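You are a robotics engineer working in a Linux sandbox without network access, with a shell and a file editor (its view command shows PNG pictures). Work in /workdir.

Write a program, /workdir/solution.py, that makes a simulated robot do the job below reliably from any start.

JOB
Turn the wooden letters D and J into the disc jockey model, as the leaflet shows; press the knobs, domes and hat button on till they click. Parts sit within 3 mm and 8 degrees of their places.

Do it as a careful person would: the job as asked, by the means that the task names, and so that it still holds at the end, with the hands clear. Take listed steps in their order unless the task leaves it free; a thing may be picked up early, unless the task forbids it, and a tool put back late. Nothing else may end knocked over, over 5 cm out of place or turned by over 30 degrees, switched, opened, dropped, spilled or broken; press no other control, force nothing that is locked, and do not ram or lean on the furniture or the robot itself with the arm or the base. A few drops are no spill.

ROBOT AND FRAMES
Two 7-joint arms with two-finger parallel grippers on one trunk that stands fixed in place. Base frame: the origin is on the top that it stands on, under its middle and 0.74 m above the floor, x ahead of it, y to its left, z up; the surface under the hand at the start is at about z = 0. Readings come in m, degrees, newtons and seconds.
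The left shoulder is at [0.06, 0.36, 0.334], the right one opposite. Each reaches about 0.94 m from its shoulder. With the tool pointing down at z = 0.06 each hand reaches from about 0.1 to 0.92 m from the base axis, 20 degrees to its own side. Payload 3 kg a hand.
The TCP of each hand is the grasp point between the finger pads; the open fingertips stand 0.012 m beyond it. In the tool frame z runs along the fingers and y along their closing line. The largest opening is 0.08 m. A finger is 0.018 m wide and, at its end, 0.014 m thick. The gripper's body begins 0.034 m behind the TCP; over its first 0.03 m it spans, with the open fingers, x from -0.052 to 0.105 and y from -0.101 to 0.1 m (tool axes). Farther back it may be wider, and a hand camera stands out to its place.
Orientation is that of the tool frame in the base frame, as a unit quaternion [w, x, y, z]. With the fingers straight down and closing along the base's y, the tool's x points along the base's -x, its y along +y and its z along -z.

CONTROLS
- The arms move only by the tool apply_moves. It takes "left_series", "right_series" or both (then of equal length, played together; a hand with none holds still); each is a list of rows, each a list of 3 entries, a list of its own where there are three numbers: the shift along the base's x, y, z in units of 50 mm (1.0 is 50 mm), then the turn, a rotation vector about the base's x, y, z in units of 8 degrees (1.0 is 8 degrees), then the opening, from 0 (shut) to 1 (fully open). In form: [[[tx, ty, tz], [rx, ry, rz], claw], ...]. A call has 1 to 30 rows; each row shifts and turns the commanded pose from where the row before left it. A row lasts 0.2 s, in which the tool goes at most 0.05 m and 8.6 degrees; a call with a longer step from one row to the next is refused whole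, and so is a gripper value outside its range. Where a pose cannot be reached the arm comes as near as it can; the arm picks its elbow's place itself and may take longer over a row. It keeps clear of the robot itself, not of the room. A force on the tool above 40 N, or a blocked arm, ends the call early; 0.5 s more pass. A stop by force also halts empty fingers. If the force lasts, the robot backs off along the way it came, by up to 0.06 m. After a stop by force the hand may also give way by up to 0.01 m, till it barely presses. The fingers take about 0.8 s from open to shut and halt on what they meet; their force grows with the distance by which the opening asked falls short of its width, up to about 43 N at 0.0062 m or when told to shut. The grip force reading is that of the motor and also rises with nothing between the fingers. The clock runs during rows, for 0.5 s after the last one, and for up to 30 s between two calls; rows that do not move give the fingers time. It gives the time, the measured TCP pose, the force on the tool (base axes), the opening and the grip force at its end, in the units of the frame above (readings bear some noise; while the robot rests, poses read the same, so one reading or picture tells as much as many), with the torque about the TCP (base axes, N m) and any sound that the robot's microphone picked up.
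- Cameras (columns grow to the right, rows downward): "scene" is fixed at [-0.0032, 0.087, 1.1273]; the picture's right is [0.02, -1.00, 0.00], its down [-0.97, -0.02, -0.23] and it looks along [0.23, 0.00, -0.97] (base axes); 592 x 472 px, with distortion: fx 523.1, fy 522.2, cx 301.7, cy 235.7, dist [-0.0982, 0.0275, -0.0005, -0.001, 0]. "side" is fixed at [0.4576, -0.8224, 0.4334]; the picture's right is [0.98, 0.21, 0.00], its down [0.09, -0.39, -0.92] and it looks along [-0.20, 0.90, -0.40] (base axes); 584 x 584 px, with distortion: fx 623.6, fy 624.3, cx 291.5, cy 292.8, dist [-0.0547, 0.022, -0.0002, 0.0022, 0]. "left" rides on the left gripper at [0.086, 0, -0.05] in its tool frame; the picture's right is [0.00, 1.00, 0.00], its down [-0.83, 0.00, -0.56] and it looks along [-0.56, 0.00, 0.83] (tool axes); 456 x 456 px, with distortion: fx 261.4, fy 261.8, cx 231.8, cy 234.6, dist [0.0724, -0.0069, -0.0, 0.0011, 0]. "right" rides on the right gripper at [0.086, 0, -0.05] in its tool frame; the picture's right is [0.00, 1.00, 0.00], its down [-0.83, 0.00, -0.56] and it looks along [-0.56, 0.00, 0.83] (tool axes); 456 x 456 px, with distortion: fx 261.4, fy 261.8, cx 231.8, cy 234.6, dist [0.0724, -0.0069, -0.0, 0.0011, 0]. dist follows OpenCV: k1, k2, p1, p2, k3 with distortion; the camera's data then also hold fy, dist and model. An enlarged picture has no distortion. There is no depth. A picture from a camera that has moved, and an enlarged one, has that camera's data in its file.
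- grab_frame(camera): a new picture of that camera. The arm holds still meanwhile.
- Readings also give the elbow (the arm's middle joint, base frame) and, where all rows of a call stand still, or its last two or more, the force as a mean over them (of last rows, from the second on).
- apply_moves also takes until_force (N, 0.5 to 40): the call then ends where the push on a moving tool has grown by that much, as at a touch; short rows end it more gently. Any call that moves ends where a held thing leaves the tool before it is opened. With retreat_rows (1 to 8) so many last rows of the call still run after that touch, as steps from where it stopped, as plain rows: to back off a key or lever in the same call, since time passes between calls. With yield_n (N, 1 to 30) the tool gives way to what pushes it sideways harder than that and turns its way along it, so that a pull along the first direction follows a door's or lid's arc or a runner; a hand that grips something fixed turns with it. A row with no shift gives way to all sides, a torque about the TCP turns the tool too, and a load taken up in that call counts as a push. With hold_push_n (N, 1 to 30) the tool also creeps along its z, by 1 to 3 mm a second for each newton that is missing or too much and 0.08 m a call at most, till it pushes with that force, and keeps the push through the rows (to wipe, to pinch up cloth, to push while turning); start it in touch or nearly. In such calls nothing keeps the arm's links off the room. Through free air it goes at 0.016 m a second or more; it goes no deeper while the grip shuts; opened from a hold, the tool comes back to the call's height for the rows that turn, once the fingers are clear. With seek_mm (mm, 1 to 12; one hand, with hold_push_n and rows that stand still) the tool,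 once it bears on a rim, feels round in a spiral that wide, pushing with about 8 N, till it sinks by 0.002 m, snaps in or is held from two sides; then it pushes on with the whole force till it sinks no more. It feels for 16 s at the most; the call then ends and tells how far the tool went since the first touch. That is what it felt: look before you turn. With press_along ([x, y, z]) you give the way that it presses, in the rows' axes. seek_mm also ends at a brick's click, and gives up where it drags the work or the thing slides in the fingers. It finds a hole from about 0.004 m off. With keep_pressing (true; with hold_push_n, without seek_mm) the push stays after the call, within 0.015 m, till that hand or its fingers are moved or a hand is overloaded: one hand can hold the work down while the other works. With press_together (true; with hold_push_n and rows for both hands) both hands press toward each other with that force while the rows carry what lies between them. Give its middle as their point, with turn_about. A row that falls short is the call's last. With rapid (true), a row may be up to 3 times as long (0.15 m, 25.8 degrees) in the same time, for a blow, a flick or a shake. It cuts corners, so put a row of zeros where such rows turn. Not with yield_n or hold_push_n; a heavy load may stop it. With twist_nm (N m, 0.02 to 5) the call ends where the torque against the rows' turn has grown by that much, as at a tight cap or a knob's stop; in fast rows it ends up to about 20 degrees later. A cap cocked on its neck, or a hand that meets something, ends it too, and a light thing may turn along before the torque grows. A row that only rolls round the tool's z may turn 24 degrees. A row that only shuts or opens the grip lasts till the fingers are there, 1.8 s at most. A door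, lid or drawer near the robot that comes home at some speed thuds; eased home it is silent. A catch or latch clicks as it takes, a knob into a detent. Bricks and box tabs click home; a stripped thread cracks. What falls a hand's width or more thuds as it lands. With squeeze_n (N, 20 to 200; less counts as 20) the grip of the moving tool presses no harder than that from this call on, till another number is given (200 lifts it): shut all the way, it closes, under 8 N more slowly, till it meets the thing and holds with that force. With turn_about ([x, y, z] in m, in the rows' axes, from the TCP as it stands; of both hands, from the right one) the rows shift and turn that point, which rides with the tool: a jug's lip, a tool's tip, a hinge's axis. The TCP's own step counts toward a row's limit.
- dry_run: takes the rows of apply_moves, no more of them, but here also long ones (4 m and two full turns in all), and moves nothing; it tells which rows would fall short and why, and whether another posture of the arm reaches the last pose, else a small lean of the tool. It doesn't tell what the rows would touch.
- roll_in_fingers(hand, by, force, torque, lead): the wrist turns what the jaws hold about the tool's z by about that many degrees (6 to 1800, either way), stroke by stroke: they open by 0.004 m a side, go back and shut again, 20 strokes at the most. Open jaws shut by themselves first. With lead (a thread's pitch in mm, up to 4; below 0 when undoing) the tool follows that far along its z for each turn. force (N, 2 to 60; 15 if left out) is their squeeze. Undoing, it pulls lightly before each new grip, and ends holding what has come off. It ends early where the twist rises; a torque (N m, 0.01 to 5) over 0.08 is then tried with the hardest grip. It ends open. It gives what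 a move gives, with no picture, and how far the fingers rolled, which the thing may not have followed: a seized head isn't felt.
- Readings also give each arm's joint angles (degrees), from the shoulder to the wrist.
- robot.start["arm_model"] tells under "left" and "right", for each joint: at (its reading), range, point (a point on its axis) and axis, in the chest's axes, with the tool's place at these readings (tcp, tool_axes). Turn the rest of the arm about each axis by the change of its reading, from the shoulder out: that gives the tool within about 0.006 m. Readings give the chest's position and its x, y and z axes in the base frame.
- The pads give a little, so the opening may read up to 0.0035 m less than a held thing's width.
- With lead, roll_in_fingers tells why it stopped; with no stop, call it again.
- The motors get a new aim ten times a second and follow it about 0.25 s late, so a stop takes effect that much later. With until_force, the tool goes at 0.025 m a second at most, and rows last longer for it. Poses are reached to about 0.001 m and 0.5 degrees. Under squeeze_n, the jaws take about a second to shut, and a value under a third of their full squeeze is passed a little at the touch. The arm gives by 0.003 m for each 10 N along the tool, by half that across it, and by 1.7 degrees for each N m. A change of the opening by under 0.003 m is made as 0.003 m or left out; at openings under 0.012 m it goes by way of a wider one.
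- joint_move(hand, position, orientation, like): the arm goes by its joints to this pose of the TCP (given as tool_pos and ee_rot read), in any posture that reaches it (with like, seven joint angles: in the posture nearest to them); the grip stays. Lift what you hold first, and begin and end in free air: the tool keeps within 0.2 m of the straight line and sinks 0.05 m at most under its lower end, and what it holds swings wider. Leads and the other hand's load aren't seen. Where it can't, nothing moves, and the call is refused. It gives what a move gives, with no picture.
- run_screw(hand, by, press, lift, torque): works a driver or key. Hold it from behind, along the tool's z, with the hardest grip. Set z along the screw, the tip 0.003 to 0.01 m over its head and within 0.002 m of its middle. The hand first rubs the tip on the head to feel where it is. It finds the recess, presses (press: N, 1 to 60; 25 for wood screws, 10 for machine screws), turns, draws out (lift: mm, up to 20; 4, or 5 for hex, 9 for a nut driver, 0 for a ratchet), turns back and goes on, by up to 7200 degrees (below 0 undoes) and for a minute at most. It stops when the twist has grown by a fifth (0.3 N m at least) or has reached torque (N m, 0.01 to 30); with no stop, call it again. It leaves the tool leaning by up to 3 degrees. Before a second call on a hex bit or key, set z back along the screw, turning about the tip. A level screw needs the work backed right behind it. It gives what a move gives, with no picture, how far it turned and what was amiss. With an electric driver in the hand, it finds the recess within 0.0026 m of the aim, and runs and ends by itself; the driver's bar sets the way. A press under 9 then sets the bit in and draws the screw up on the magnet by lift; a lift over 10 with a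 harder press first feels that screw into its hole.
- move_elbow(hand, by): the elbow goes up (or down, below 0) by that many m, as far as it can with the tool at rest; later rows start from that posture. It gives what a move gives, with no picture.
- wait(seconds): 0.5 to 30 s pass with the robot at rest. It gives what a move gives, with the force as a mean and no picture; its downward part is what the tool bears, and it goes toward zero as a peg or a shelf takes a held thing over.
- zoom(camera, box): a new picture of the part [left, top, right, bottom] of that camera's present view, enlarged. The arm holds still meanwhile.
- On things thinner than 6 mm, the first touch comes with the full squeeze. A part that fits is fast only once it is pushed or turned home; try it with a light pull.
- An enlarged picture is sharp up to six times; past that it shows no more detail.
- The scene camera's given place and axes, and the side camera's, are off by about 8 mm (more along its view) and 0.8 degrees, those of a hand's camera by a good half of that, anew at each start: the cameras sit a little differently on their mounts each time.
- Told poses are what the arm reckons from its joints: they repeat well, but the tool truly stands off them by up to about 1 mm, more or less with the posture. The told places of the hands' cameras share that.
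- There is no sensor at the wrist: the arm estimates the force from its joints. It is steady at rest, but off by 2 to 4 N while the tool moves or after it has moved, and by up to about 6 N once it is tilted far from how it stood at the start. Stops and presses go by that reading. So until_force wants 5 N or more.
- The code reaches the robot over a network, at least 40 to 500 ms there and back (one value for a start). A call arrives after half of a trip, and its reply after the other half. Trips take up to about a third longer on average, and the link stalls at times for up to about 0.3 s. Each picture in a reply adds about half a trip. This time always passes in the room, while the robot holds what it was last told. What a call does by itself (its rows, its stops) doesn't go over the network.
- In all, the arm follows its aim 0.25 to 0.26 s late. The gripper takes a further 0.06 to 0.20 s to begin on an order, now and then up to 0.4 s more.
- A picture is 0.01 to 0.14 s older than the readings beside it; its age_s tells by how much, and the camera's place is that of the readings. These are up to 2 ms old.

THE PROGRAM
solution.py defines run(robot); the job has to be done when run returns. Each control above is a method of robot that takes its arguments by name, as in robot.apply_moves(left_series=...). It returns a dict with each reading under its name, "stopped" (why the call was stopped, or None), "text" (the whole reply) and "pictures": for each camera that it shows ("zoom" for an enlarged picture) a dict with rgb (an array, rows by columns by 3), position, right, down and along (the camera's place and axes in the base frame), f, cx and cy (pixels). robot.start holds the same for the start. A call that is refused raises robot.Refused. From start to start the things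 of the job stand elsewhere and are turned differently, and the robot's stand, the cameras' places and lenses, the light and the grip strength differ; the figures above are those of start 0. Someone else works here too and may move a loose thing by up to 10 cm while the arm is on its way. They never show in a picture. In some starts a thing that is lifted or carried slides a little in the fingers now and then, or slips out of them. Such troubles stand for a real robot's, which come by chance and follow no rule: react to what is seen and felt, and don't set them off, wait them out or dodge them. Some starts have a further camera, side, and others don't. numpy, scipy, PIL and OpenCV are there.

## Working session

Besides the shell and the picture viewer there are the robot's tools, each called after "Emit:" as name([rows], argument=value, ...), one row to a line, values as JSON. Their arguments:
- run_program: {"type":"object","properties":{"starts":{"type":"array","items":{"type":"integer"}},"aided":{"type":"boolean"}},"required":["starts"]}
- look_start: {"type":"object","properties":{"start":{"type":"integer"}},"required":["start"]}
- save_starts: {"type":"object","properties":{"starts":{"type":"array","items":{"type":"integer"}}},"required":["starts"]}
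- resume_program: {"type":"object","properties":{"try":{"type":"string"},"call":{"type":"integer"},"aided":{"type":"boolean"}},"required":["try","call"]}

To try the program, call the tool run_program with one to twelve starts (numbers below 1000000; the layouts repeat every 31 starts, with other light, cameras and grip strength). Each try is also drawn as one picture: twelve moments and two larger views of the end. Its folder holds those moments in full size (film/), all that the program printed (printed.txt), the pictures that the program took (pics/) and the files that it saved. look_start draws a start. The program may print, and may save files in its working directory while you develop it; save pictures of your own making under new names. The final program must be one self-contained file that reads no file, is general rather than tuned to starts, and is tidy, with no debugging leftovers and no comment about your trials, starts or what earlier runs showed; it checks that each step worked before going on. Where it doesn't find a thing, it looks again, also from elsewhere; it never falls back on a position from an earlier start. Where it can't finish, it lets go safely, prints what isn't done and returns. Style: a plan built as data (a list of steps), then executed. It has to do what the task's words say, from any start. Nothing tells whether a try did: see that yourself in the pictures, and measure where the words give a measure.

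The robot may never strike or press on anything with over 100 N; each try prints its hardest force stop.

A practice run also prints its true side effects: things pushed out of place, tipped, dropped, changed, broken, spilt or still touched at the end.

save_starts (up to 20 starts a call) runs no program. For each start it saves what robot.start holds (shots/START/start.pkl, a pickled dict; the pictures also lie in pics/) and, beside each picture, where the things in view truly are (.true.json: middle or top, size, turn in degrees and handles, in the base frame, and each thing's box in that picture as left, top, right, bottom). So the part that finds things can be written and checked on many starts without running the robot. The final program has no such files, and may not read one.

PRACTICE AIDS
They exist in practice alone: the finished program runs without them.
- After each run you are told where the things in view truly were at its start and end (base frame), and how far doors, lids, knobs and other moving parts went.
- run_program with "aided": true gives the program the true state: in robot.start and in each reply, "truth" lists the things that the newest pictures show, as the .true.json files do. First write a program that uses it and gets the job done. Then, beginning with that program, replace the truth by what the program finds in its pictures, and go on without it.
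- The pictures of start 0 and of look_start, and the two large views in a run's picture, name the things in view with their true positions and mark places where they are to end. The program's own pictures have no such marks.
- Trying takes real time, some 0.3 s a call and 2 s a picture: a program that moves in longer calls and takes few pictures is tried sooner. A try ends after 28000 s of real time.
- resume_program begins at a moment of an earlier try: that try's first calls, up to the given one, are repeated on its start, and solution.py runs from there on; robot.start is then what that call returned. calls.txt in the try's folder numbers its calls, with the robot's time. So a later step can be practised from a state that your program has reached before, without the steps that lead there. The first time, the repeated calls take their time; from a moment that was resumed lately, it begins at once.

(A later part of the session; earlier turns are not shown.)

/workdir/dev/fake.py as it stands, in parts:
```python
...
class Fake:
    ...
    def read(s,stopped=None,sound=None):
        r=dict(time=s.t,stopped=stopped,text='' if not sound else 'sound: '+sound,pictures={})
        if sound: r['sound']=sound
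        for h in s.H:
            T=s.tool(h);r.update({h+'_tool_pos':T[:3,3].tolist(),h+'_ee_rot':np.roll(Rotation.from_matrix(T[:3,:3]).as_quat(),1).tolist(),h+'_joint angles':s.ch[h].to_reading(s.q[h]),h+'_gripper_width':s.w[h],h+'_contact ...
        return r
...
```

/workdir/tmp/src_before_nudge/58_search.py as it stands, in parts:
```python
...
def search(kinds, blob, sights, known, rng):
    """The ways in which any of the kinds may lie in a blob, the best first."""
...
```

```bash
cd /workdir && python - <<'E'
import glob,re
for d in sorted(glob.glob('runs/03[036]_start*')):
    try: L=open(d+'/log.txt').read().split('\n')
    except: continue
    step=None
    for i,l in enumerate(L):
        m=re.search(r'\] == (.*) \d+$',l)
        if m: step=m.group(1)
        if 'push 9' in l:
            nxt=[x for x in L[i+1:i+4] if re.search('push 18|seek|TROUBLE',x)]
            z=float(re.search(r'\[\s*(\S+)\s+(\S+)\s+(\S+?)\s*\] mm',l).group(3))
            click=any(k in step for k in('knob','dome','button'))
            if (not click and (z>1.2 or z<-2)) or any('seek' in x for x in nxt):
                print(d[5:],step,'|',l.split(']',1)[1][:110]);[print('         ',x.split(']',1)[1][:130]) for x in nxt]
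E
```

```text
030_start31 mixer |     push 9 True [-0.52  0.4   6.05] mm [-0.1 -0.3  0.4] deg [1.3 1.1 1.5] []
              push 18 True [ 0.8  -0.7   1.05] mm [-0.1  0.4 -0.2] deg [0.2 2.5 0.8] []
030_start31 trousers |     push 9 True [0.12 0.02 1.45] mm [-0.  -0.1 -0.2] deg [-1.5 -1.8  2. ] []
030_start31 reaching arm |     push 9 False [ 0.09  0.3  -3.58] mm [-0.3  0.3  0. ] deg [-0.2 -1.3  1.5] []
030_start31 left speaker |     push 9 True [-0.3   0.3   2.48] mm [-0.2  0.  -0.1] deg [-0.1 -0.7  2.4] ['stops so far: 2, the hardest at
030_start31 right speaker |     push 9 True [ 0.16 -0.12  1.38] mm [ 0.1 -0.   0. ] deg [0.6 1.  2.3] ['stops so far: 2, the hardest at 40
030_start31 hat button |     push 9 True [-0.01 -0.61  5.63] mm [ 0.3  0.2 -0.1] deg [ 0.1 -1.2  2.7] ['stops so far: 3, the hardest at
              push 18 True [0.5  0.5  5.63] mm [-0.1  0.   0.1] deg [1.5 0.3 4.9] ['stops so far: 3, the hardest at 40 N']
              seek [ 0.39 -2.9   5.33] mm [ 0.1 -0.2 -1.3] deg ['the left tool went since the first touch: [-0.0003, -0.0026, 0.0]', 'stops 
           TROUBLE hat button Setback('the part does not go home') 
030_start32 mixer |     push 9 True [ 0.22 -0.17  6.65] mm [-0.1  0.1  0. ] deg [ 2.2 -0.5  0.9] []
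              push 18 True [ 0.2  -0.3   6.15] mm [0. 0. 0.] deg [2.  0.1 1.3] []
              seek [0.12 0.12 0.76] mm [-0.8 -0.1 -0.1] deg ['the left tool went since the first touch: [0.0001, 0.0007, -0.005]']
030_start32 reaching arm |     push 9 False [-0.04 -0.03 -2.24] mm [-0.4 -0.3  0.2] deg [-2.4  2.9  4.3] []
030_start32 left speaker |     push 9 True [-0.04  0.09 10.2 ] mm [ 0.4  0.  -0.2] deg [ 1.9  2.1 -0.7] []
              push 18 True [0.1  0.6  1.91] mm [-0.4  0.2  0. ] deg [1.  1.9 0.6] []
030_start32 left dome |     push 9 True [-0.1   0.77  7.37] mm [-0.1  0.  -0.3] deg [-0.8 -0.3 -0.3] []
              push 18 True [0.6  0.5  6.67] mm [0. 0. 0.] deg [-1.6  0.3 -1.1] []
              seek [0.49 2.17 2.07] mm [-0.1 -0.2 -0.3] deg ['the right tool went since the first touch: [0.0, 0.0016, 0.0004]']
030_start37 shirt |     push 9 True [ 0.52 -0.06  9.26] mm [-0.1  0.1  0. ] deg [-0.3  0.4  0.8] []
              push 18 True [-0.    0.1   1.26] mm [ 0.1 -0.1  0. ] deg [-0.3  0.7  2.2] []
030_start37 reaching arm |     push 9 False [ 0.14  0.21 -3.22] mm [-0.2  0.1 -0.1] deg [ 0.8 -0.6  3.7] []
030_start37 left speaker |     push 9 True [-0.12 -0.63  9.72] mm [ 0.1 -0.  -0.2] deg [-0.2 -0.2  0.5] []
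              push 18 True [-0.1   0.4   1.92] mm [0. 0. 0.] deg [-0.4  0.1  3. ] []
030_start37 right speaker |     push 9 True [0.04 0.46 2.49] mm [-0.1 -0.   0. ] deg [-0.6 -2.5  1.8] []
030_start38 desk top |     push 9 True [0.04 0.17 1.65] mm [-0.2 -0.  -0. ] deg [-2.3 -0.1  0.8] []
030_start39 right speaker |     push 9 True [-0.26 -0.12  1.45] mm [-0.1 -0.1 -0. ] deg [-2.1  1.3  0.6] []
030_start42 desk top |     push 9 True [-0.15 -0.13  1.24] mm [-0.1 -0.2 -0.2] deg [ 0.2 -0.2  0.1] []
030_start42 mixer |     push 9 True [0.49 0.28 5.93] mm [-0.2  0.4  0.2] deg [0.8 0.3 0.4] []
              push 18 True [ 0.5  -0.6   0.73] mm [-0.  -0.2  0. ] deg [0.2 1.1 1.8] []
030_start42 J head |     push 9 True [0.19 0.49 8.72] mm [ 0.1  0.  -0.1] deg [ 0.4 -1.4 -0.6] ['stops so far: 1, the hardest at 40
              push 18 True [ 0.9  -0.1   1.22] mm [0. 0. 0.] deg [ 0.7 -0.6  1.2] ['stops so far: 1, the hardest at 40 N']
030_start42 left speaker |     push 9 True [0.17 0.93 1.5 ] mm [-0.1  0.1 -0. ] deg [-1.6 -0.1  1. ] ['stops so far: 1, the hardest at 40
030_start42 right speaker |     push 9 True [ 0.47 -0.72  1.97] mm [-0.   0.3 -0.1] deg [ 2.5  2.1 -1.3] ['stops so far: 1, the hardest at
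030_start47 raised arm |     push 9 True [ 0.25 -0.14  7.53] mm [ 0.2 -0.2 -0.2] deg [-1.7  1.6  4. ] ['stops so far: 2, the hardest at
              push 18 False [ 0.9   0.4  -2.87] mm [-0.   0.3 -0.2] deg [-0.6  7.7 17. ] ['stops so far: 2, the hardest at 54 N']
030_start47 left speaker |     push 9 True [-0.02 -0.78  1.98] mm [ 0.2 -0.3  0. ] deg [-1.8  0.6  3. ] ['stops so far: 2, the hardest at
030_start47 right speaker |     push 9 True [0.24 0.41 1.89] mm [-0.   0.1  0.3] deg [-0.5 -0.2  1.5] ['stops so far: 2, the hardest at 54
030_start57 mixer |     push 9 True [-0.14 -0.2   7.03] mm [-0.1  0.   0.3] deg [-0.7  0.2  2.3] []
              push 18 True [-0.1  -0.3   1.13] mm [0. 0. 0.] deg [-0.3  0.   1.9] []
030_start57 J head |     push 9 True [ 0.72 -0.68  2.03] mm [-0.   0.1  0.1] deg [-1.1  0.1  0.7] []
030_start57 left speaker |     push 9 True [0.34 0.13 1.56] mm [-0.2  0.3  0.4] deg [0.5 1.7 0.3] []
030_start57 right speaker |     push 9 True [-0.04 -0.38  1.43] mm [-0.2  0.1 -0. ] deg [-1.1 -2.6 -0.6] []
033_start36 mixer |     push 9 True [-0.04 -0.72  1.51] mm [ 0.1  0.2 -0.1] deg [ 2.8 -0.7  3.5] []
033_start36 reaching arm |     push 9 True [1.07 0.17 8.5 ] mm [-0.2 -0.5  0. ] deg [ 1.4 -0.9  1.8] []
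              push 18 True [0.2  0.3  0.49] mm [ 0.2  0.6 -0. ] deg [-0.3  0.3  3.1] []
033_start36 raised arm |     push 9 True [ 0.61 -0.28  8.32] mm [ 0.2 -0.1 -0.5] deg [ 1.8 -2.6  1.8] []
              push 18 True [-0.9   0.   -0.98] mm [-0.  -0.5 -0.1] deg [ 2.3 -4.6  5.4] []
033_start36 left speaker |     push 9 True [-0.12  1.06  1.76] mm [-0.2  0.1 -0.1] deg [-1.3 -0.4  2. ] []
033_start36 right speaker |     push 9 True [0.38 0.08 1.24] mm [-0.2  0.  -0. ] deg [ 1.5 -0.1 -0.9] []
033_start43 left record |     push 9 True [ 0.41 -0.9   8.87] mm [ 0.3 -0.1  0.2] deg [-0.1  1.4  1.1] ['head pan, tilt: [12.7, 62.7]']
              push 18 True [-0.    0.4  -1.73] mm [-0.2  0.5 -0.1] deg [1.9 0.1 0.3] ['head pan, tilt: [12.7, 62.7]']
033_start43 trousers |     push 9 True [-0.17 -0.87  1.99] mm [-0.2  0.1 -0.2] deg [-0.3 -5.4  1.2] ['head pan, tilt: [12.7, 62.7]']
033_start43 headphones |     push 9 True [ 0.3  -0.37  7.38] mm [ 0.1 -0.  -0. ] deg [ 1.9 -1.6  2.1] ['head pan, tilt: [12.7, 62.7]']
              push 18 True [ 0.2  -0.8   7.08] mm [-0.3 -0.2 -0. ] deg [ 2.1 -2.8  4.7] ['head pan, tilt: [12.7, 62.7]']
              seek [ 2.5  -0.77  6.88] mm [-0.4 -0.2 -0.4] deg ['the left tool went since the first touch: [0.0023, 0.0001, 0.0]', 'head pan
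           TROUBLE headphones Setback('the part does not go home') 
033_start43 headphones |     push 9 True [ 0.4  -0.33  7.83] mm [ 0.1  0.1 -0.3] deg [ 1.2 -1.7  0.9] ['head pan, tilt: [12.7, 62.7]']
              push 18 True [ 0.1  -0.1   7.93] mm [-0.3 -0.2  0.1] deg [ 0.4 -0.7  1.5] ['head pan, tilt: [12.7, 62.7]']
              seek [ 1.2  -2.13  7.63] mm [-0.  -0.1 -0.1] deg ['the left tool went since the first touch: [0.0006, -0.0026, -0.0001]', 'hea
           TROUBLE headphones Setback('the part does not go home') 
033_start43 left speaker |     push 9 True [0.8  0.5  9.75] mm [0.  0.1 0. ] deg [ 3.1 -0.6  2.2] ['head pan, tilt: [12.7, 62.7]']
              push 18 True [-0.4   0.1   1.05] mm [ 0.2  0.  -0. ] deg [ 1.9 -1.4 -1.9] ['head pan, tilt: [12.7, 62.7]']
033_start43 right speaker |     push 9 True [ 0.19 -0.44  2.25] mm [ 0.  -0.2 -0.1] deg [-0.7 -2.2 -1.3] ['head pan, tilt: [12.7, 62.7]']
033_start44 right desk leg |     push 9 True [0.57 0.05 8.7 ] mm [-0.3  0.1 -0.2] deg [ 0.6  0.2 -1.4] []
              push 18 True [ 0.5 -0.4 -1.1] mm [-0.  -0.1 -0.1] deg [0.5 2.7 0.1] []
033_start44 mixer |     push 9 True [-0.73 -0.36  6.64] mm [-0.2 -0.1 -0.1] deg [-1.   2.1 -0.4] []
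              push 18 True [ 0.2  -0.3   6.24] mm [0.1 0.1 0. ] deg [-0.4  1.1 -0.2] []
              seek [-0.93 -0.76  0.94] mm [-0.1 -0.3 -0.1] deg ['the left tool went since the first touch: [-0.0008, 0.0001, -0.005]']
033_start44 trousers |     push 9 True [-0.13  0.04  8.89] mm [ 0.1 -0.  -0.1] deg [ 0.6 -2.1 -0.1] []
              push 18 True [ 0.6 -0.4  0.5] mm [0.3 0.  0.1] deg [ 0.9 -1.1 -0.9] []
033_start44 left speaker |     push 9 True [-0.96 -0.12  9.3 ] mm [ 0.4  0.1 -0.2] deg [ 0.2  1.2 -2.3] []
              push 18 True [0.5 0.7 1.1] mm [-0.1  0.1  0.2] deg [ 0.1  0.6 -0.7] []
033_start48 reaching arm |     push 9 False [ 0.58  0.79 -3.95] mm [-0.1  0.1  0. ] deg [-0.6  1.4  2.9] []
033_start48 raised arm |     push 9 True [-0.03  0.39  8.35] mm [-0.1 -0.1 -0.1] deg [ 3.1  1.3 -0.3] []
              push 18 True [-0.2   0.5   3.84] mm [ 0.4 -0.6 -0. ] deg [ 2.2  1.4 -0.5] []
              seek [0.98 0.79 3.45] mm [ 0.1 -0.2  0.5] deg ['the right tool went since the first touch: [0.0011, -0.0002, -0.0002]']
           TROUBLE raised arm Setback('the part does not go home') 
033_start48 raised arm |     push 9 True [-0.23  0.08  3.6 ] mm [0.4 0.2 0.2] deg [ 1.  -0.3  0.6] []
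              push 18 True [-0.5  0.6  3.2] mm [-0.1 -0.4 -0.1] deg [ 1.5 -0.2  3.1] []
              seek [0.57 1.97 3.4 ] mm [ 0.2 -0.1  1.5] deg ['the right tool went since the first touch: [0.0005, 0.0011, 0.0]']
           TROUBLE raised arm Setback('the part does not go home') 
033_start48 headphones |     push 9 True [-0.07  0.86  6.61] mm [-0.  -0.1 -0. ] deg [1.7 1.5 2.2] []
              push 18 True [ 0.6  -0.3   6.81] mm [0. 0. 0.] deg [1.  1.6 1.3] []
              seek [ 1.73 -0.24  6.91] mm [ 0.3 -0.1 -1.3] deg ['the right tool went since the first touch: [0.0019, -0.0004, 0.0]']
           TROUBLE headphones Setback('the part does not go home') 
033_start48 headphones |     push 9 True [ 0.11 -0.2   6.68] mm [ 0.1  0.  -0.1] deg [0.7 2.  0.4] []
              push 18 True [0.2  1.3  6.98] mm [-0.1 -0.  -0. ] deg [1.7 0.9 0.1] []
              seek [3.01 0.69 6.68] mm [0.4 0.1 0.6] deg ['the right tool went since the first touch: [0.0023, 0.0007, 0.0]']
           TROUBLE headphones Setback('the part does not go home') 
033_start48 left speaker |     push 9 True [1.06 0.67 9.99] mm [-0.   0.1 -0.2] deg [ 0.8 -1.8  1.1] []
              push 18 True [ 0.1  -0.4   1.89] mm [ 0.1  0.1 -0.1] deg [2.2 2.9 2.4] []
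033_start48 right speaker |     push 9 True [ 0.04  0.11 11.61] mm [-0.   0.2 -0.4] deg [ 1.1 -3.2  1.3] []
              push 18 True [ 0.5  -1.6   1.51] mm [0.3 0.  0.1] deg [ 0.1 -4.3  2.4] []
033_start51 mixer |     push 9 True [-0.19  0.65  1.47] mm [ 0.1  0.  -0.1] deg [-1.4  3.   1.2] []
033_start51 hat button |     push 9 True [0.84 0.02 6.88] mm [ 0.1 -0.   0.4] deg [-0.3 -0.1  1.9] []
              push 18 True [-0.4  -0.2   6.59] mm [ 0.3 -0.1  0. ] deg [0.4 0.4 3. ] []
              seek [3.44 0.32 6.29] mm [ 0.3  0.3 -0. ] deg ['the left tool went since the first touch: [0.0029, 0.0008, -0.0001]']
           TROUBLE hat button Setback('the part does not go home') 
033_start51 hat button |     push 9 True [ 0.07 -0.41  6.24] mm [ 0.1 -0.1 -0.2] deg [0.9 2.  2.8] []
              push 18 True [-0.2  -0.6   6.24] mm [0. 0. 0.] deg [0.8 2.1 3.1] []
              seek [ 2.37 -0.41  5.84] mm [ 0.1 -0.  -0.3] deg ['the left tool went since the first touch: [0.0028, 0.0004, 0.0]']
           TROUBLE hat button Setback('the part does not go home') 
033_start51 hat button |     push 9 True [-0.07 -0.51  6.6 ] mm [-0. -0. -0.] deg [1.4 0.6 2.7] []
              push 18 True [ 0.7 -0.   6.8] mm [ 0.4 -0.2  0.1] deg [ 1.3 -0.3  3.2] []
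              seek [ 2.23 -0.12  6.3 ] mm [-0.1  0.   0.5] deg ['the left tool went since the first touch: [0.0027, -0.0001, -0.0001]']
           TROUBLE hat button Setback('the part does not go home') 
033_start51 hat button |     push 9 True [0.75 0.03 6.46] mm [-0.2 -0.2 -0.2] deg [1.4 1.4 3.2] []
              push 18 True [0.   0.4  6.26] mm [-0.4  0.2 -0.2] deg [3.3 1.6 3.6] []
              seek [ 0.95 -2.37  5.86] mm [-0.2  0.2 -0.5] deg ['the left tool went since the first touch: [0.0002, -0.0025, -0.0002]']
           TROUBLE hat button Setback('the part does not go home') 
033_start51 hat button |     push 9 True [0.03 1.33 5.92] mm [ 0.1 -0.  -0.2] deg [-3.7  1.  -1.1] []
              push 18 True [-0.2  -0.3   5.82] mm [ 0.3 -0.2  0.1] deg [-4.4  4.9  0.3] []
              seek [0.73 0.03 5.82] mm [ 0.3 -0.4  0.2] deg ['the right tool went since the first touch: [0.001, -0.0015, 0.0001]']
           TROUBLE hat button Setback('the part does not go home') 
033_start51 hat button |     push 9 True [0.   0.12 6.29] mm [ 0.1 -0.1  0.4] deg [-3.8  4.3  0.9] []
              push 18 True [0.1  0.2  6.19] mm [0.4 0.1 0.1] deg [-2.7  2.3  1.4] []
              seek [ 0.6  -1.88  6.09] mm [ 0.3  0.1 -1. ] deg ['the right tool went since the first touch: [-0.0001, -0.0026, 0.0]']
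           TROUBLE hat button Setback('the part does not go home') 
033_start51 left speaker |     push 9 True [-0.21  0.82  2.14] mm [ 0.  -0.1 -0.3] deg [-0.2  2.1  0.2] []
033_start51 right speaker |     push 9 True [ 0.27 -0.59  2.46] mm [-0.4 -0.  -0.1] deg [ 0.4 -0.8  3. ] []
033_start59 mixer |     push 9 True [ 0.16 -0.03  1.25] mm [-0.2 -0.  -0.1] deg [-1.4  0.6  1.1] []
033_start59 reaching arm |     push 9 False [ 0.46 -0.43 -3.05] mm [-0.1 -0.4  0. ] deg [2.9 0.9 4. ] []
033_start59 raised arm |     push 9 True [-0.12  0.8   7.81] mm [ 0.  -0.3 -0. ] deg [0.9 1.6 2. ] []
              push 18 True [-0.4  -0.8  -1.69] mm [ 0.6 -0.2  0.2] deg [-1.1 -0.1  3.6] []
033_start59 left speaker |     push 9 True [0.31 0.38 1.61] mm [-0.   0.1 -0.1] deg [-0.7 -1.1 -1.2] []
033_start59 right speaker |     push 9 True [ 0.41 -0.42  1.94] mm [ 0.2 -0.  -0.2] deg [-0.3  1.7 -0.2] []
033_start62 mixer |     push 9 True [ 0.47 -0.41  6.67] mm [-0.1  0.2  0.4] deg [-1.4 -0.1  1. ] []
              push 18 True [-0.2   0.2   0.57] mm [0. 0. 0.] deg [-3.3 -0.5  0. ] []
033_start62 rear knob |     push 9 True [ 0.29 -0.15  5.25] mm [ 0.2 -0.1 -0.1] deg [-3.7 -0.2 -0.6] []
              push 18 True [ 0.6  -0.6   4.95] mm [-0.1 -0.1  0. ] deg [-3.5  0.1  4.5] []
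              seek [ 0.09  0.54 -0.25] mm [ 0.1 -0.1 -0.1] deg ['the left tool went since the first touch: [-0.0005, 0.0008, -0.0047]']
033_start62 reaching arm |     push 9 False [-1.52 -0.01 -2.98] mm [ 0.2 -0.2  0. ] deg [-2.6 -0.6  2.9] []
033_start62 raised arm |     push 9 False [ 0.39 -0.76 -2.06] mm [ 0.   0.1 -0.4] deg [-1.2 -2.1  1. ] []
033_start62 hat button |     push 9 True [0.75 0.7  4.85] mm [-0.   0.4  0. ] deg [-1.3 -1.3  1. ] []
              push 18 True [ 0.4  -0.3   4.75] mm [0. 0. 0.] deg [-1.7 -1.1  2.8] []
              seek [2.75 0.   4.05] mm [-0.4  0.3 -0.9] deg ['the right tool went since the first touch: [0.0024, -0.0003, -0.0003]']
033_start62 left speaker |     push 9 True [-0.93  0.57  2.16] mm [ 0.2 -0.   0. ] deg [-0.8  1.1 -0.6] []
033_start62 right speaker |     push 9 True [ 0.4  -0.11  9.7 ] mm [-0.2 -0.3 -0.3] deg [ 1.3 -1.4 -1.1] []
              push 18 True [ 0.2 -0.1  1.7] mm [0. 0. 0.] deg [-0.6 -1.1  0.4] []
033_start70 shirt |     push 9 True [-0.13  0.14  1.48] mm [-0.3 -0.2  0.1] deg [0.4 2.5 1.3] []
033_start70 right speaker |     push 9 True [-0.26  0.02 10.88] mm [ 0.2 -0.1 -0. ] deg [ 0.   0.7 -0.8] ['stops so far: 2, the hardest at
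              push 18 True [ 0.8  -0.1   2.18] mm [0.1 0.2 0.1] deg [-1.8 -0.5  1.4] ['stops so far: 2, the hardest at 40 N']
036_start101 left desk leg |     push 9 True [-0.48  0.13 10.32] mm [0.8 0.1 0. ] deg [2.9 1.1 1.1] []
              push 18 True [1.   0.   0.92] mm [-0.6 -0.   0.2] deg [ 0.8 -0.6  0.6] []
036_start101 mixer |     push 9 True [0.43 0.45 7.05] mm [-0.2  0.  -0.3] deg [ 1.9 -0.8  0.6] []
              push 18 True [-0.2   0.2   5.85] mm [0.2 0.  0. ] deg [ 1.4 -0.3 -1. ] []
              seek [0.32 0.04 0.95] mm [ 0.6 -0.2  0.1] deg ['the right tool went since the first touch: [-0.0002, -0.0009, -0.005]']
036_start101 reaching arm |     push 9 False [-0.82  0.64 -3.14] mm [-0.1 -0.1  0. ] deg [ 0.6 -0.1  0.1] ['stops so far: 1']
036_start101 J head |     push 9 True [-0.23  0.69  1.39] mm [-0.2 -0.  -0.1] deg [ 2.  -0.4 -0.2] ['stops so far: 1']
036_start101 right speaker |     push 9 True [-0.08 -0.71 10.1 ] mm [-0.1  0.2  0.3] deg [ 0.5 -3.  -1.4] ['stops so far: 1']
              push 18 True [-0.1 -0.3  1.9] mm [-0.1 -0.1 -0. ] deg [ 3.1 -5.1  1.3] ['stops so far: 1']
036_start105 mixer |     push 9 True [ 0.42 -0.48  6.66] mm [ 0.  -0.  -0.3] deg [ 0.9 -1.6  0.6] []
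              push 18 True [-0.5  -0.1   1.16] mm [ 0.2  0.  -0. ] deg [ 0.5 -0.5  2.2] []
036_start105 trousers |     push 9 True [-0.03  0.59  1.48] mm [-0.  -0.   0.1] deg [0.  0.  0.7] []
036_start105 reaching arm |     push 9 False [-0.31  0.6  -3.38] mm [-0.1  0.1  0. ] deg [1.1 0.1 0.4] []
036_start105 J head |     push 9 True [0.43 0.35 1.47] mm [-0.1  0.  -0.3] deg [ 1.2 -0.7 -0.3] []
036_start105 left speaker |     push 9 True [-0.01  0.66  9.64] mm [-0.1  0.2 -0.1] deg [ 1.2 -0.1 -2.1] []
              push 18 True [ 0.3  -0.8   1.94] mm [0. 0. 0.] deg [ 0.7  0.  -1.8] []
036_start105 right speaker |     push 9 True [-0.62 -0.22  1.95] mm [-0.1  0.   0. ] deg [-2.2 -0.3  3. ] []
036_start106 right desk leg |     push 9 True [ 0.16 -0.04  7.92] mm [-0.1  0.   0.1] deg [ 1.6 -1.4  1.3] []
              push 18 True [ 0.6  -0.1  -1.48] mm [ 0.1 -0.  -0. ] deg [2.3 0.2 1.1] []
036_start106 mixer |     push 9 True [-0.01 -0.03  7.16] mm [ 0.1 -0.2 -0.4] deg [ 0.  -2.8  1.3] []
              push 18 True [-0.1  -0.4   6.66] mm [0. 0. 0.] deg [ 0.1 -2.9  2. ] []
              seek [-0.71 -0.33  0.96] mm [ 0.1 -0.3 -0. ] deg ['the left tool went since the first touch: [-0.0008, 0.0002, -0.0056]']
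036_start106 trousers |     push 9 True [-0.06 -0.05  9.81] mm [ 0.2 -0.3 -0. ] deg [-0.2 -2.2  1.3] []
              push 18 True [ 0.2  -0.1   9.21] mm [0. 0. 0.] deg [ 0.  -1.7  1.6] []
              seek [0.14 4.94 1.61] mm [-0.5 -0.3 -0.8] deg ['the left tool went since the first touch: [0.0, 0.0049, 0.0]']
036_start106 reaching arm |     push 9 False [ 1.06 -0.38 -2.17] mm [-0.2 -0.1  0.3] deg [ 1.8 -1.1  4.7] []
036_start106 raised arm |     push 9 True [-0.65  0.17 -2.25] mm [-0.1 -0.1 -0.2] deg [ 6.8 -1.1  7.8] []
036_start106 J head |     push 9 True [-0.15 -0.59  1.99] mm [ 0.2 -0.2  0.1] deg [-0.6 -1.8  1.1] []
036_start106 right speaker |     push 9 True [0.09 0.11 1.79] mm [-0.1  0.2 -0.1] deg [-3.5  0.4  0.1] []
036_start33 mixer |     push 9 True [0.66 0.18 6.33] mm [ 0.1  0.2 -0.2] deg [0.8 0.4 3.2] []
              push 18 True [ 0.   -0.3   6.33] mm [0. 0. 0.] deg [1.6 1.3 1.8] []
              seek [0.86 0.18 1.33] mm [ 0.1  0.2 -0.2] deg ['the left tool went since the first touch: [0.0003, 0.0003, -0.005]']
036_start33 reaching arm |     push 9 False [ 0.    0.29 -2.9 ] mm [-0.1  0.3 -0. ] deg [-1.8 -1.4  5. ] []
036_start33 D hat |     push 9 True [-0.23  0.69  1.78] mm [-0.2 -0.  -0. ] deg [-0.6  0.5 -1.2] []
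036_start33 right speaker |     push 9 True [ 0.12 -0.39  2.55] mm [-0.2 -0.1  0.2] deg [1.  0.8 1.6] []
              push 18 True [ 0.1  -0.1   2.45] mm [0. 0. 0.] deg [2.1 0.6 2.7] []
036_start33 right dome |     push 9 True [-0.   -0.62  6.62] mm [ 0.1 -0.3 -0.4] deg [ 1.7 -2.1  3.4] []
              push 18 True [ 0.3  -0.    5.72] mm [-0.1 -0.1  0. ] deg [ 2.2 -2.9  2.2] []
              seek [-0.2  -0.33  0.82] mm [-0.1 -0.5  1.1] deg ['the left tool went since the first touch: [-0.0007, 0.0007, -0.0004]']
036_start34 right desk leg |     push 9 True [-0.46 -0.49 10.47] mm [-0.  -0.1 -0.1] deg [-1.6 -1.3  0.5] []
              push 18 True [0.   0.   1.67] mm [0. 0. 0.] deg [1.8 1.1 2.3] []
036_start34 left speaker |     push 9 True [-0.41  1.04  2.26] mm [0.4 0.1 0.2] deg [1.3 3.  2. ] []
036_start34 right speaker |     push 9 True [ 0.47 -1.44  1.62] mm [-0.   0.1 -0. ] deg [-0.3 -2.9  0. ] []
036_start35 mixer |     push 9 True [0.47 0.03 6.42] mm [ 0.1 -0.2 -0.1] deg [ 0.  -0.1  1.8] ['head pan, tilt: [-3.2, 64.9]']
              push 18 True [ 0.8  -0.    6.02] mm [-0.5  0.7 -0. ] deg [-1.7 -0.4  0.9] ['head pan, tilt: [-3.2, 64.9]']
              seek [-0.33  0.23  0.72] mm [-0.1  0.  -0.1] deg ['the left tool went since the first touch: [-0.0009, 0.0, -0.0051]', 'head p
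036_start35 trousers |     push 9 True [-0.16 -0.32  1.39] mm [-0.  -0.   0.1] deg [-2.4  0.7  2.2] ['head pan, tilt: [-3.2, 64.9]']
036_start35 left speaker |     push 9 True [ 0.32 -0.86  2.12] mm [0.  0.  0.1] deg [-1.1  0.3  2.3] ['head pan, tilt: [-3.2, 64.9]']
036_start35 right speaker |     push 9 True [0.57 0.86 1.82] mm [-0.1  0.5  0.2] deg [-0.4  3.4  3.5] ['head pan, tilt: [-3.2, 64.9]']
036_start35 reaching arm |     push 9 False [ 0.18  0.03 -3.76] mm [-0.  -0.  -0.3] deg [0.5 0.9 0.1] ['head pan, tilt: [-3.2, 64.9]']
036_start40 reaching arm |     push 9 False [ 0.45  0.88 -2.62] mm [-0.3 -0.1  0.2] deg [0.4 1.2 4.4] []
036_start40 left speaker |     push 9 True [0.01 0.6  2.19] mm [-0.1 -0.1 -0. ] deg [ 0.3 -2.1  1.3] []
036_start40 right speaker |     push 9 True [-0.2  -0.55  2.3 ] mm [0.2 0.1 0.1] deg [-0.4 -0.6  1.8] []
036_start41 reaching arm |     push 9 False [ 0.75  0.23 -3.33] mm [-0.  -0.2  0.1] deg [-0.1  2.2  2.1] []
036_start41 left speaker |     push 9 True [0.33 0.19 1.87] mm [0.1 0.  0.3] deg [1.4 0.6 1.9] []
036_start41 right speaker |     push 9 True [-1.45 -0.31  1.78] mm [-0.  -0.2  0.1] deg [-0.2  3.1  0.8] []
036_start41 left dome |     push 9 True [0.22 0.38 7.05] mm [0.  0.1 0. ] deg [0.8 0.8 1.2] []
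              push 18 True [-0.4   0.1   6.65] mm [0. 0. 0.] deg [0.2 2.2 1.3] []
              seek [0.22 0.28 1.65] mm [-0.   0.2  0. ] deg ['the right tool went since the first touch: [-0.0002, -0.0003, -0.005]']
036_start45 mixer |     push 9 True [-0.35 -0.94  5.85] mm [-0.2 -0.  -0.1] deg [ 0.3 -0.4  3.7] []
              push 18 True [-0.1   0.5   0.85] mm [ 0.3  0.  -0.1] deg [-0.3 -0.2  5.4] []
036_start45 rear knob |     push 9 True [0.58 0.28 5.09] mm [-0.2  0.   0.1] deg [0.5 0.  3.4] []
              push 18 True [ 1.   -0.    4.59] mm [ 0.  -0.5  0. ] deg [0.7 0.1 5.9] []
              seek [ 1.08 -0.22  0.29] mm [ 0.1 -0.1 -0.8] deg ['the left tool went since the first touch: [-0.0003, 0.0001, -0.0042]']
036_start45 trousers |     push 9 True [ 0.61  0.21 11.09] mm [ 0.2 -0.  -0.1] deg [ 2.1 -0.1  6.3] []
              push 18 True [0.3  0.1  9.29] mm [ 0.1  0.2 -0. ] deg [ 2.8 -0.4  6.1] []
              seek [ 5.5  -2.99  6.79] mm [ 1.1  1.8 -0.3] deg ['the left tool went since the first touch: [0.0041, -0.0033, -0.0024]']
036_start45 trousers |     push 9 True [ 0.73 -0.51 10.4 ] mm [ 0.3  0.  -0.2] deg [ 0.9 -0.8  6. ] []
              push 18 True [2.5 0.3 7.5] mm [-0.   0.2 -0.1] deg [ 1.7 -0.4  4.2] []
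              seek [ 3.03 -3.61  1.3 ] mm [ 0.3  0.6 -0.3] deg ['the left tool went since the first touch: [-0.0009, -0.0035, -0.0056]']
036_start45 reaching arm |     push 9 False [ 0.09 -0.39 -3.1 ] mm [ 0.  -0.2  0.1] deg [-1.3  0.1  7.3] ['stops so far: 1, the hardest a
036_start45 left speaker |     push 9 True [0.22 0.84 1.56] mm [ 0.  -0.1 -0.2] deg [ 1.1 -0.9  7. ] ['stops so far: 1, the hardest at 40
036_start46 right record |     push 9 False [ 0.04 -0.06  2.93] mm [0.2 0.1 0. ] deg [0.1 0.9 0.4] []
              push 18 False [-0.    0.1   2.63] mm [-0.  -0.   0.1] deg [-0.9  0.7  0.7] []
              seek [-0.06  0.24  2.63] mm [0.3 0.  0.1] deg []
           TROUBLE right record Setback('the part does not go home') 
036_start46 trousers |     push 9 True [-0.24 -0.14  1.45] mm [-0.  -0.1 -0.2] deg [-3.  -0.5  0.7] []
036_start46 reaching arm |     push 9 True [ 0.74 -0.34  8.51] mm [-0.4 -0.1  0.2] deg [-1.1 -0.7  0.4] []
              push 18 True [-0.1   0.1   6.81] mm [-0.  -0.1  0.1] deg [-1.5 -0.1  0.8] []
              seek [-0.28  6.35 -6.54] mm [-4.7 -3.   2.7] deg ['the left tool went since the first touch: [-0.001, 0.0061, -0.0059]']
036_start46 raised arm |     push 9 True [-0.03  0.04  7.14] mm [ 0.2 -0.3 -0.3] deg [ 0.8 -1.3 -0.3] []
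              push 18 False [ 1.    0.2  -1.25] mm [0.4 0.2 0.2] deg [-0.2 -6.2 12.5] []
036_start46 J head |     push 9 True [0.14 0.49 2.06] mm [-0.2 -0.3 -0.2] deg [-0.4 -1.5  0. ] []
036_start46 left speaker |     push 9 True [-0.03  0.57 10.27] mm [ 0.2 -0.1 -0.2] deg [-2.8  0.3  1.3] []
              push 18 True [-0.3   0.1   1.97] mm [-0.1  0.1 -0. ] deg [-2.  -0.2  1.3] []
```

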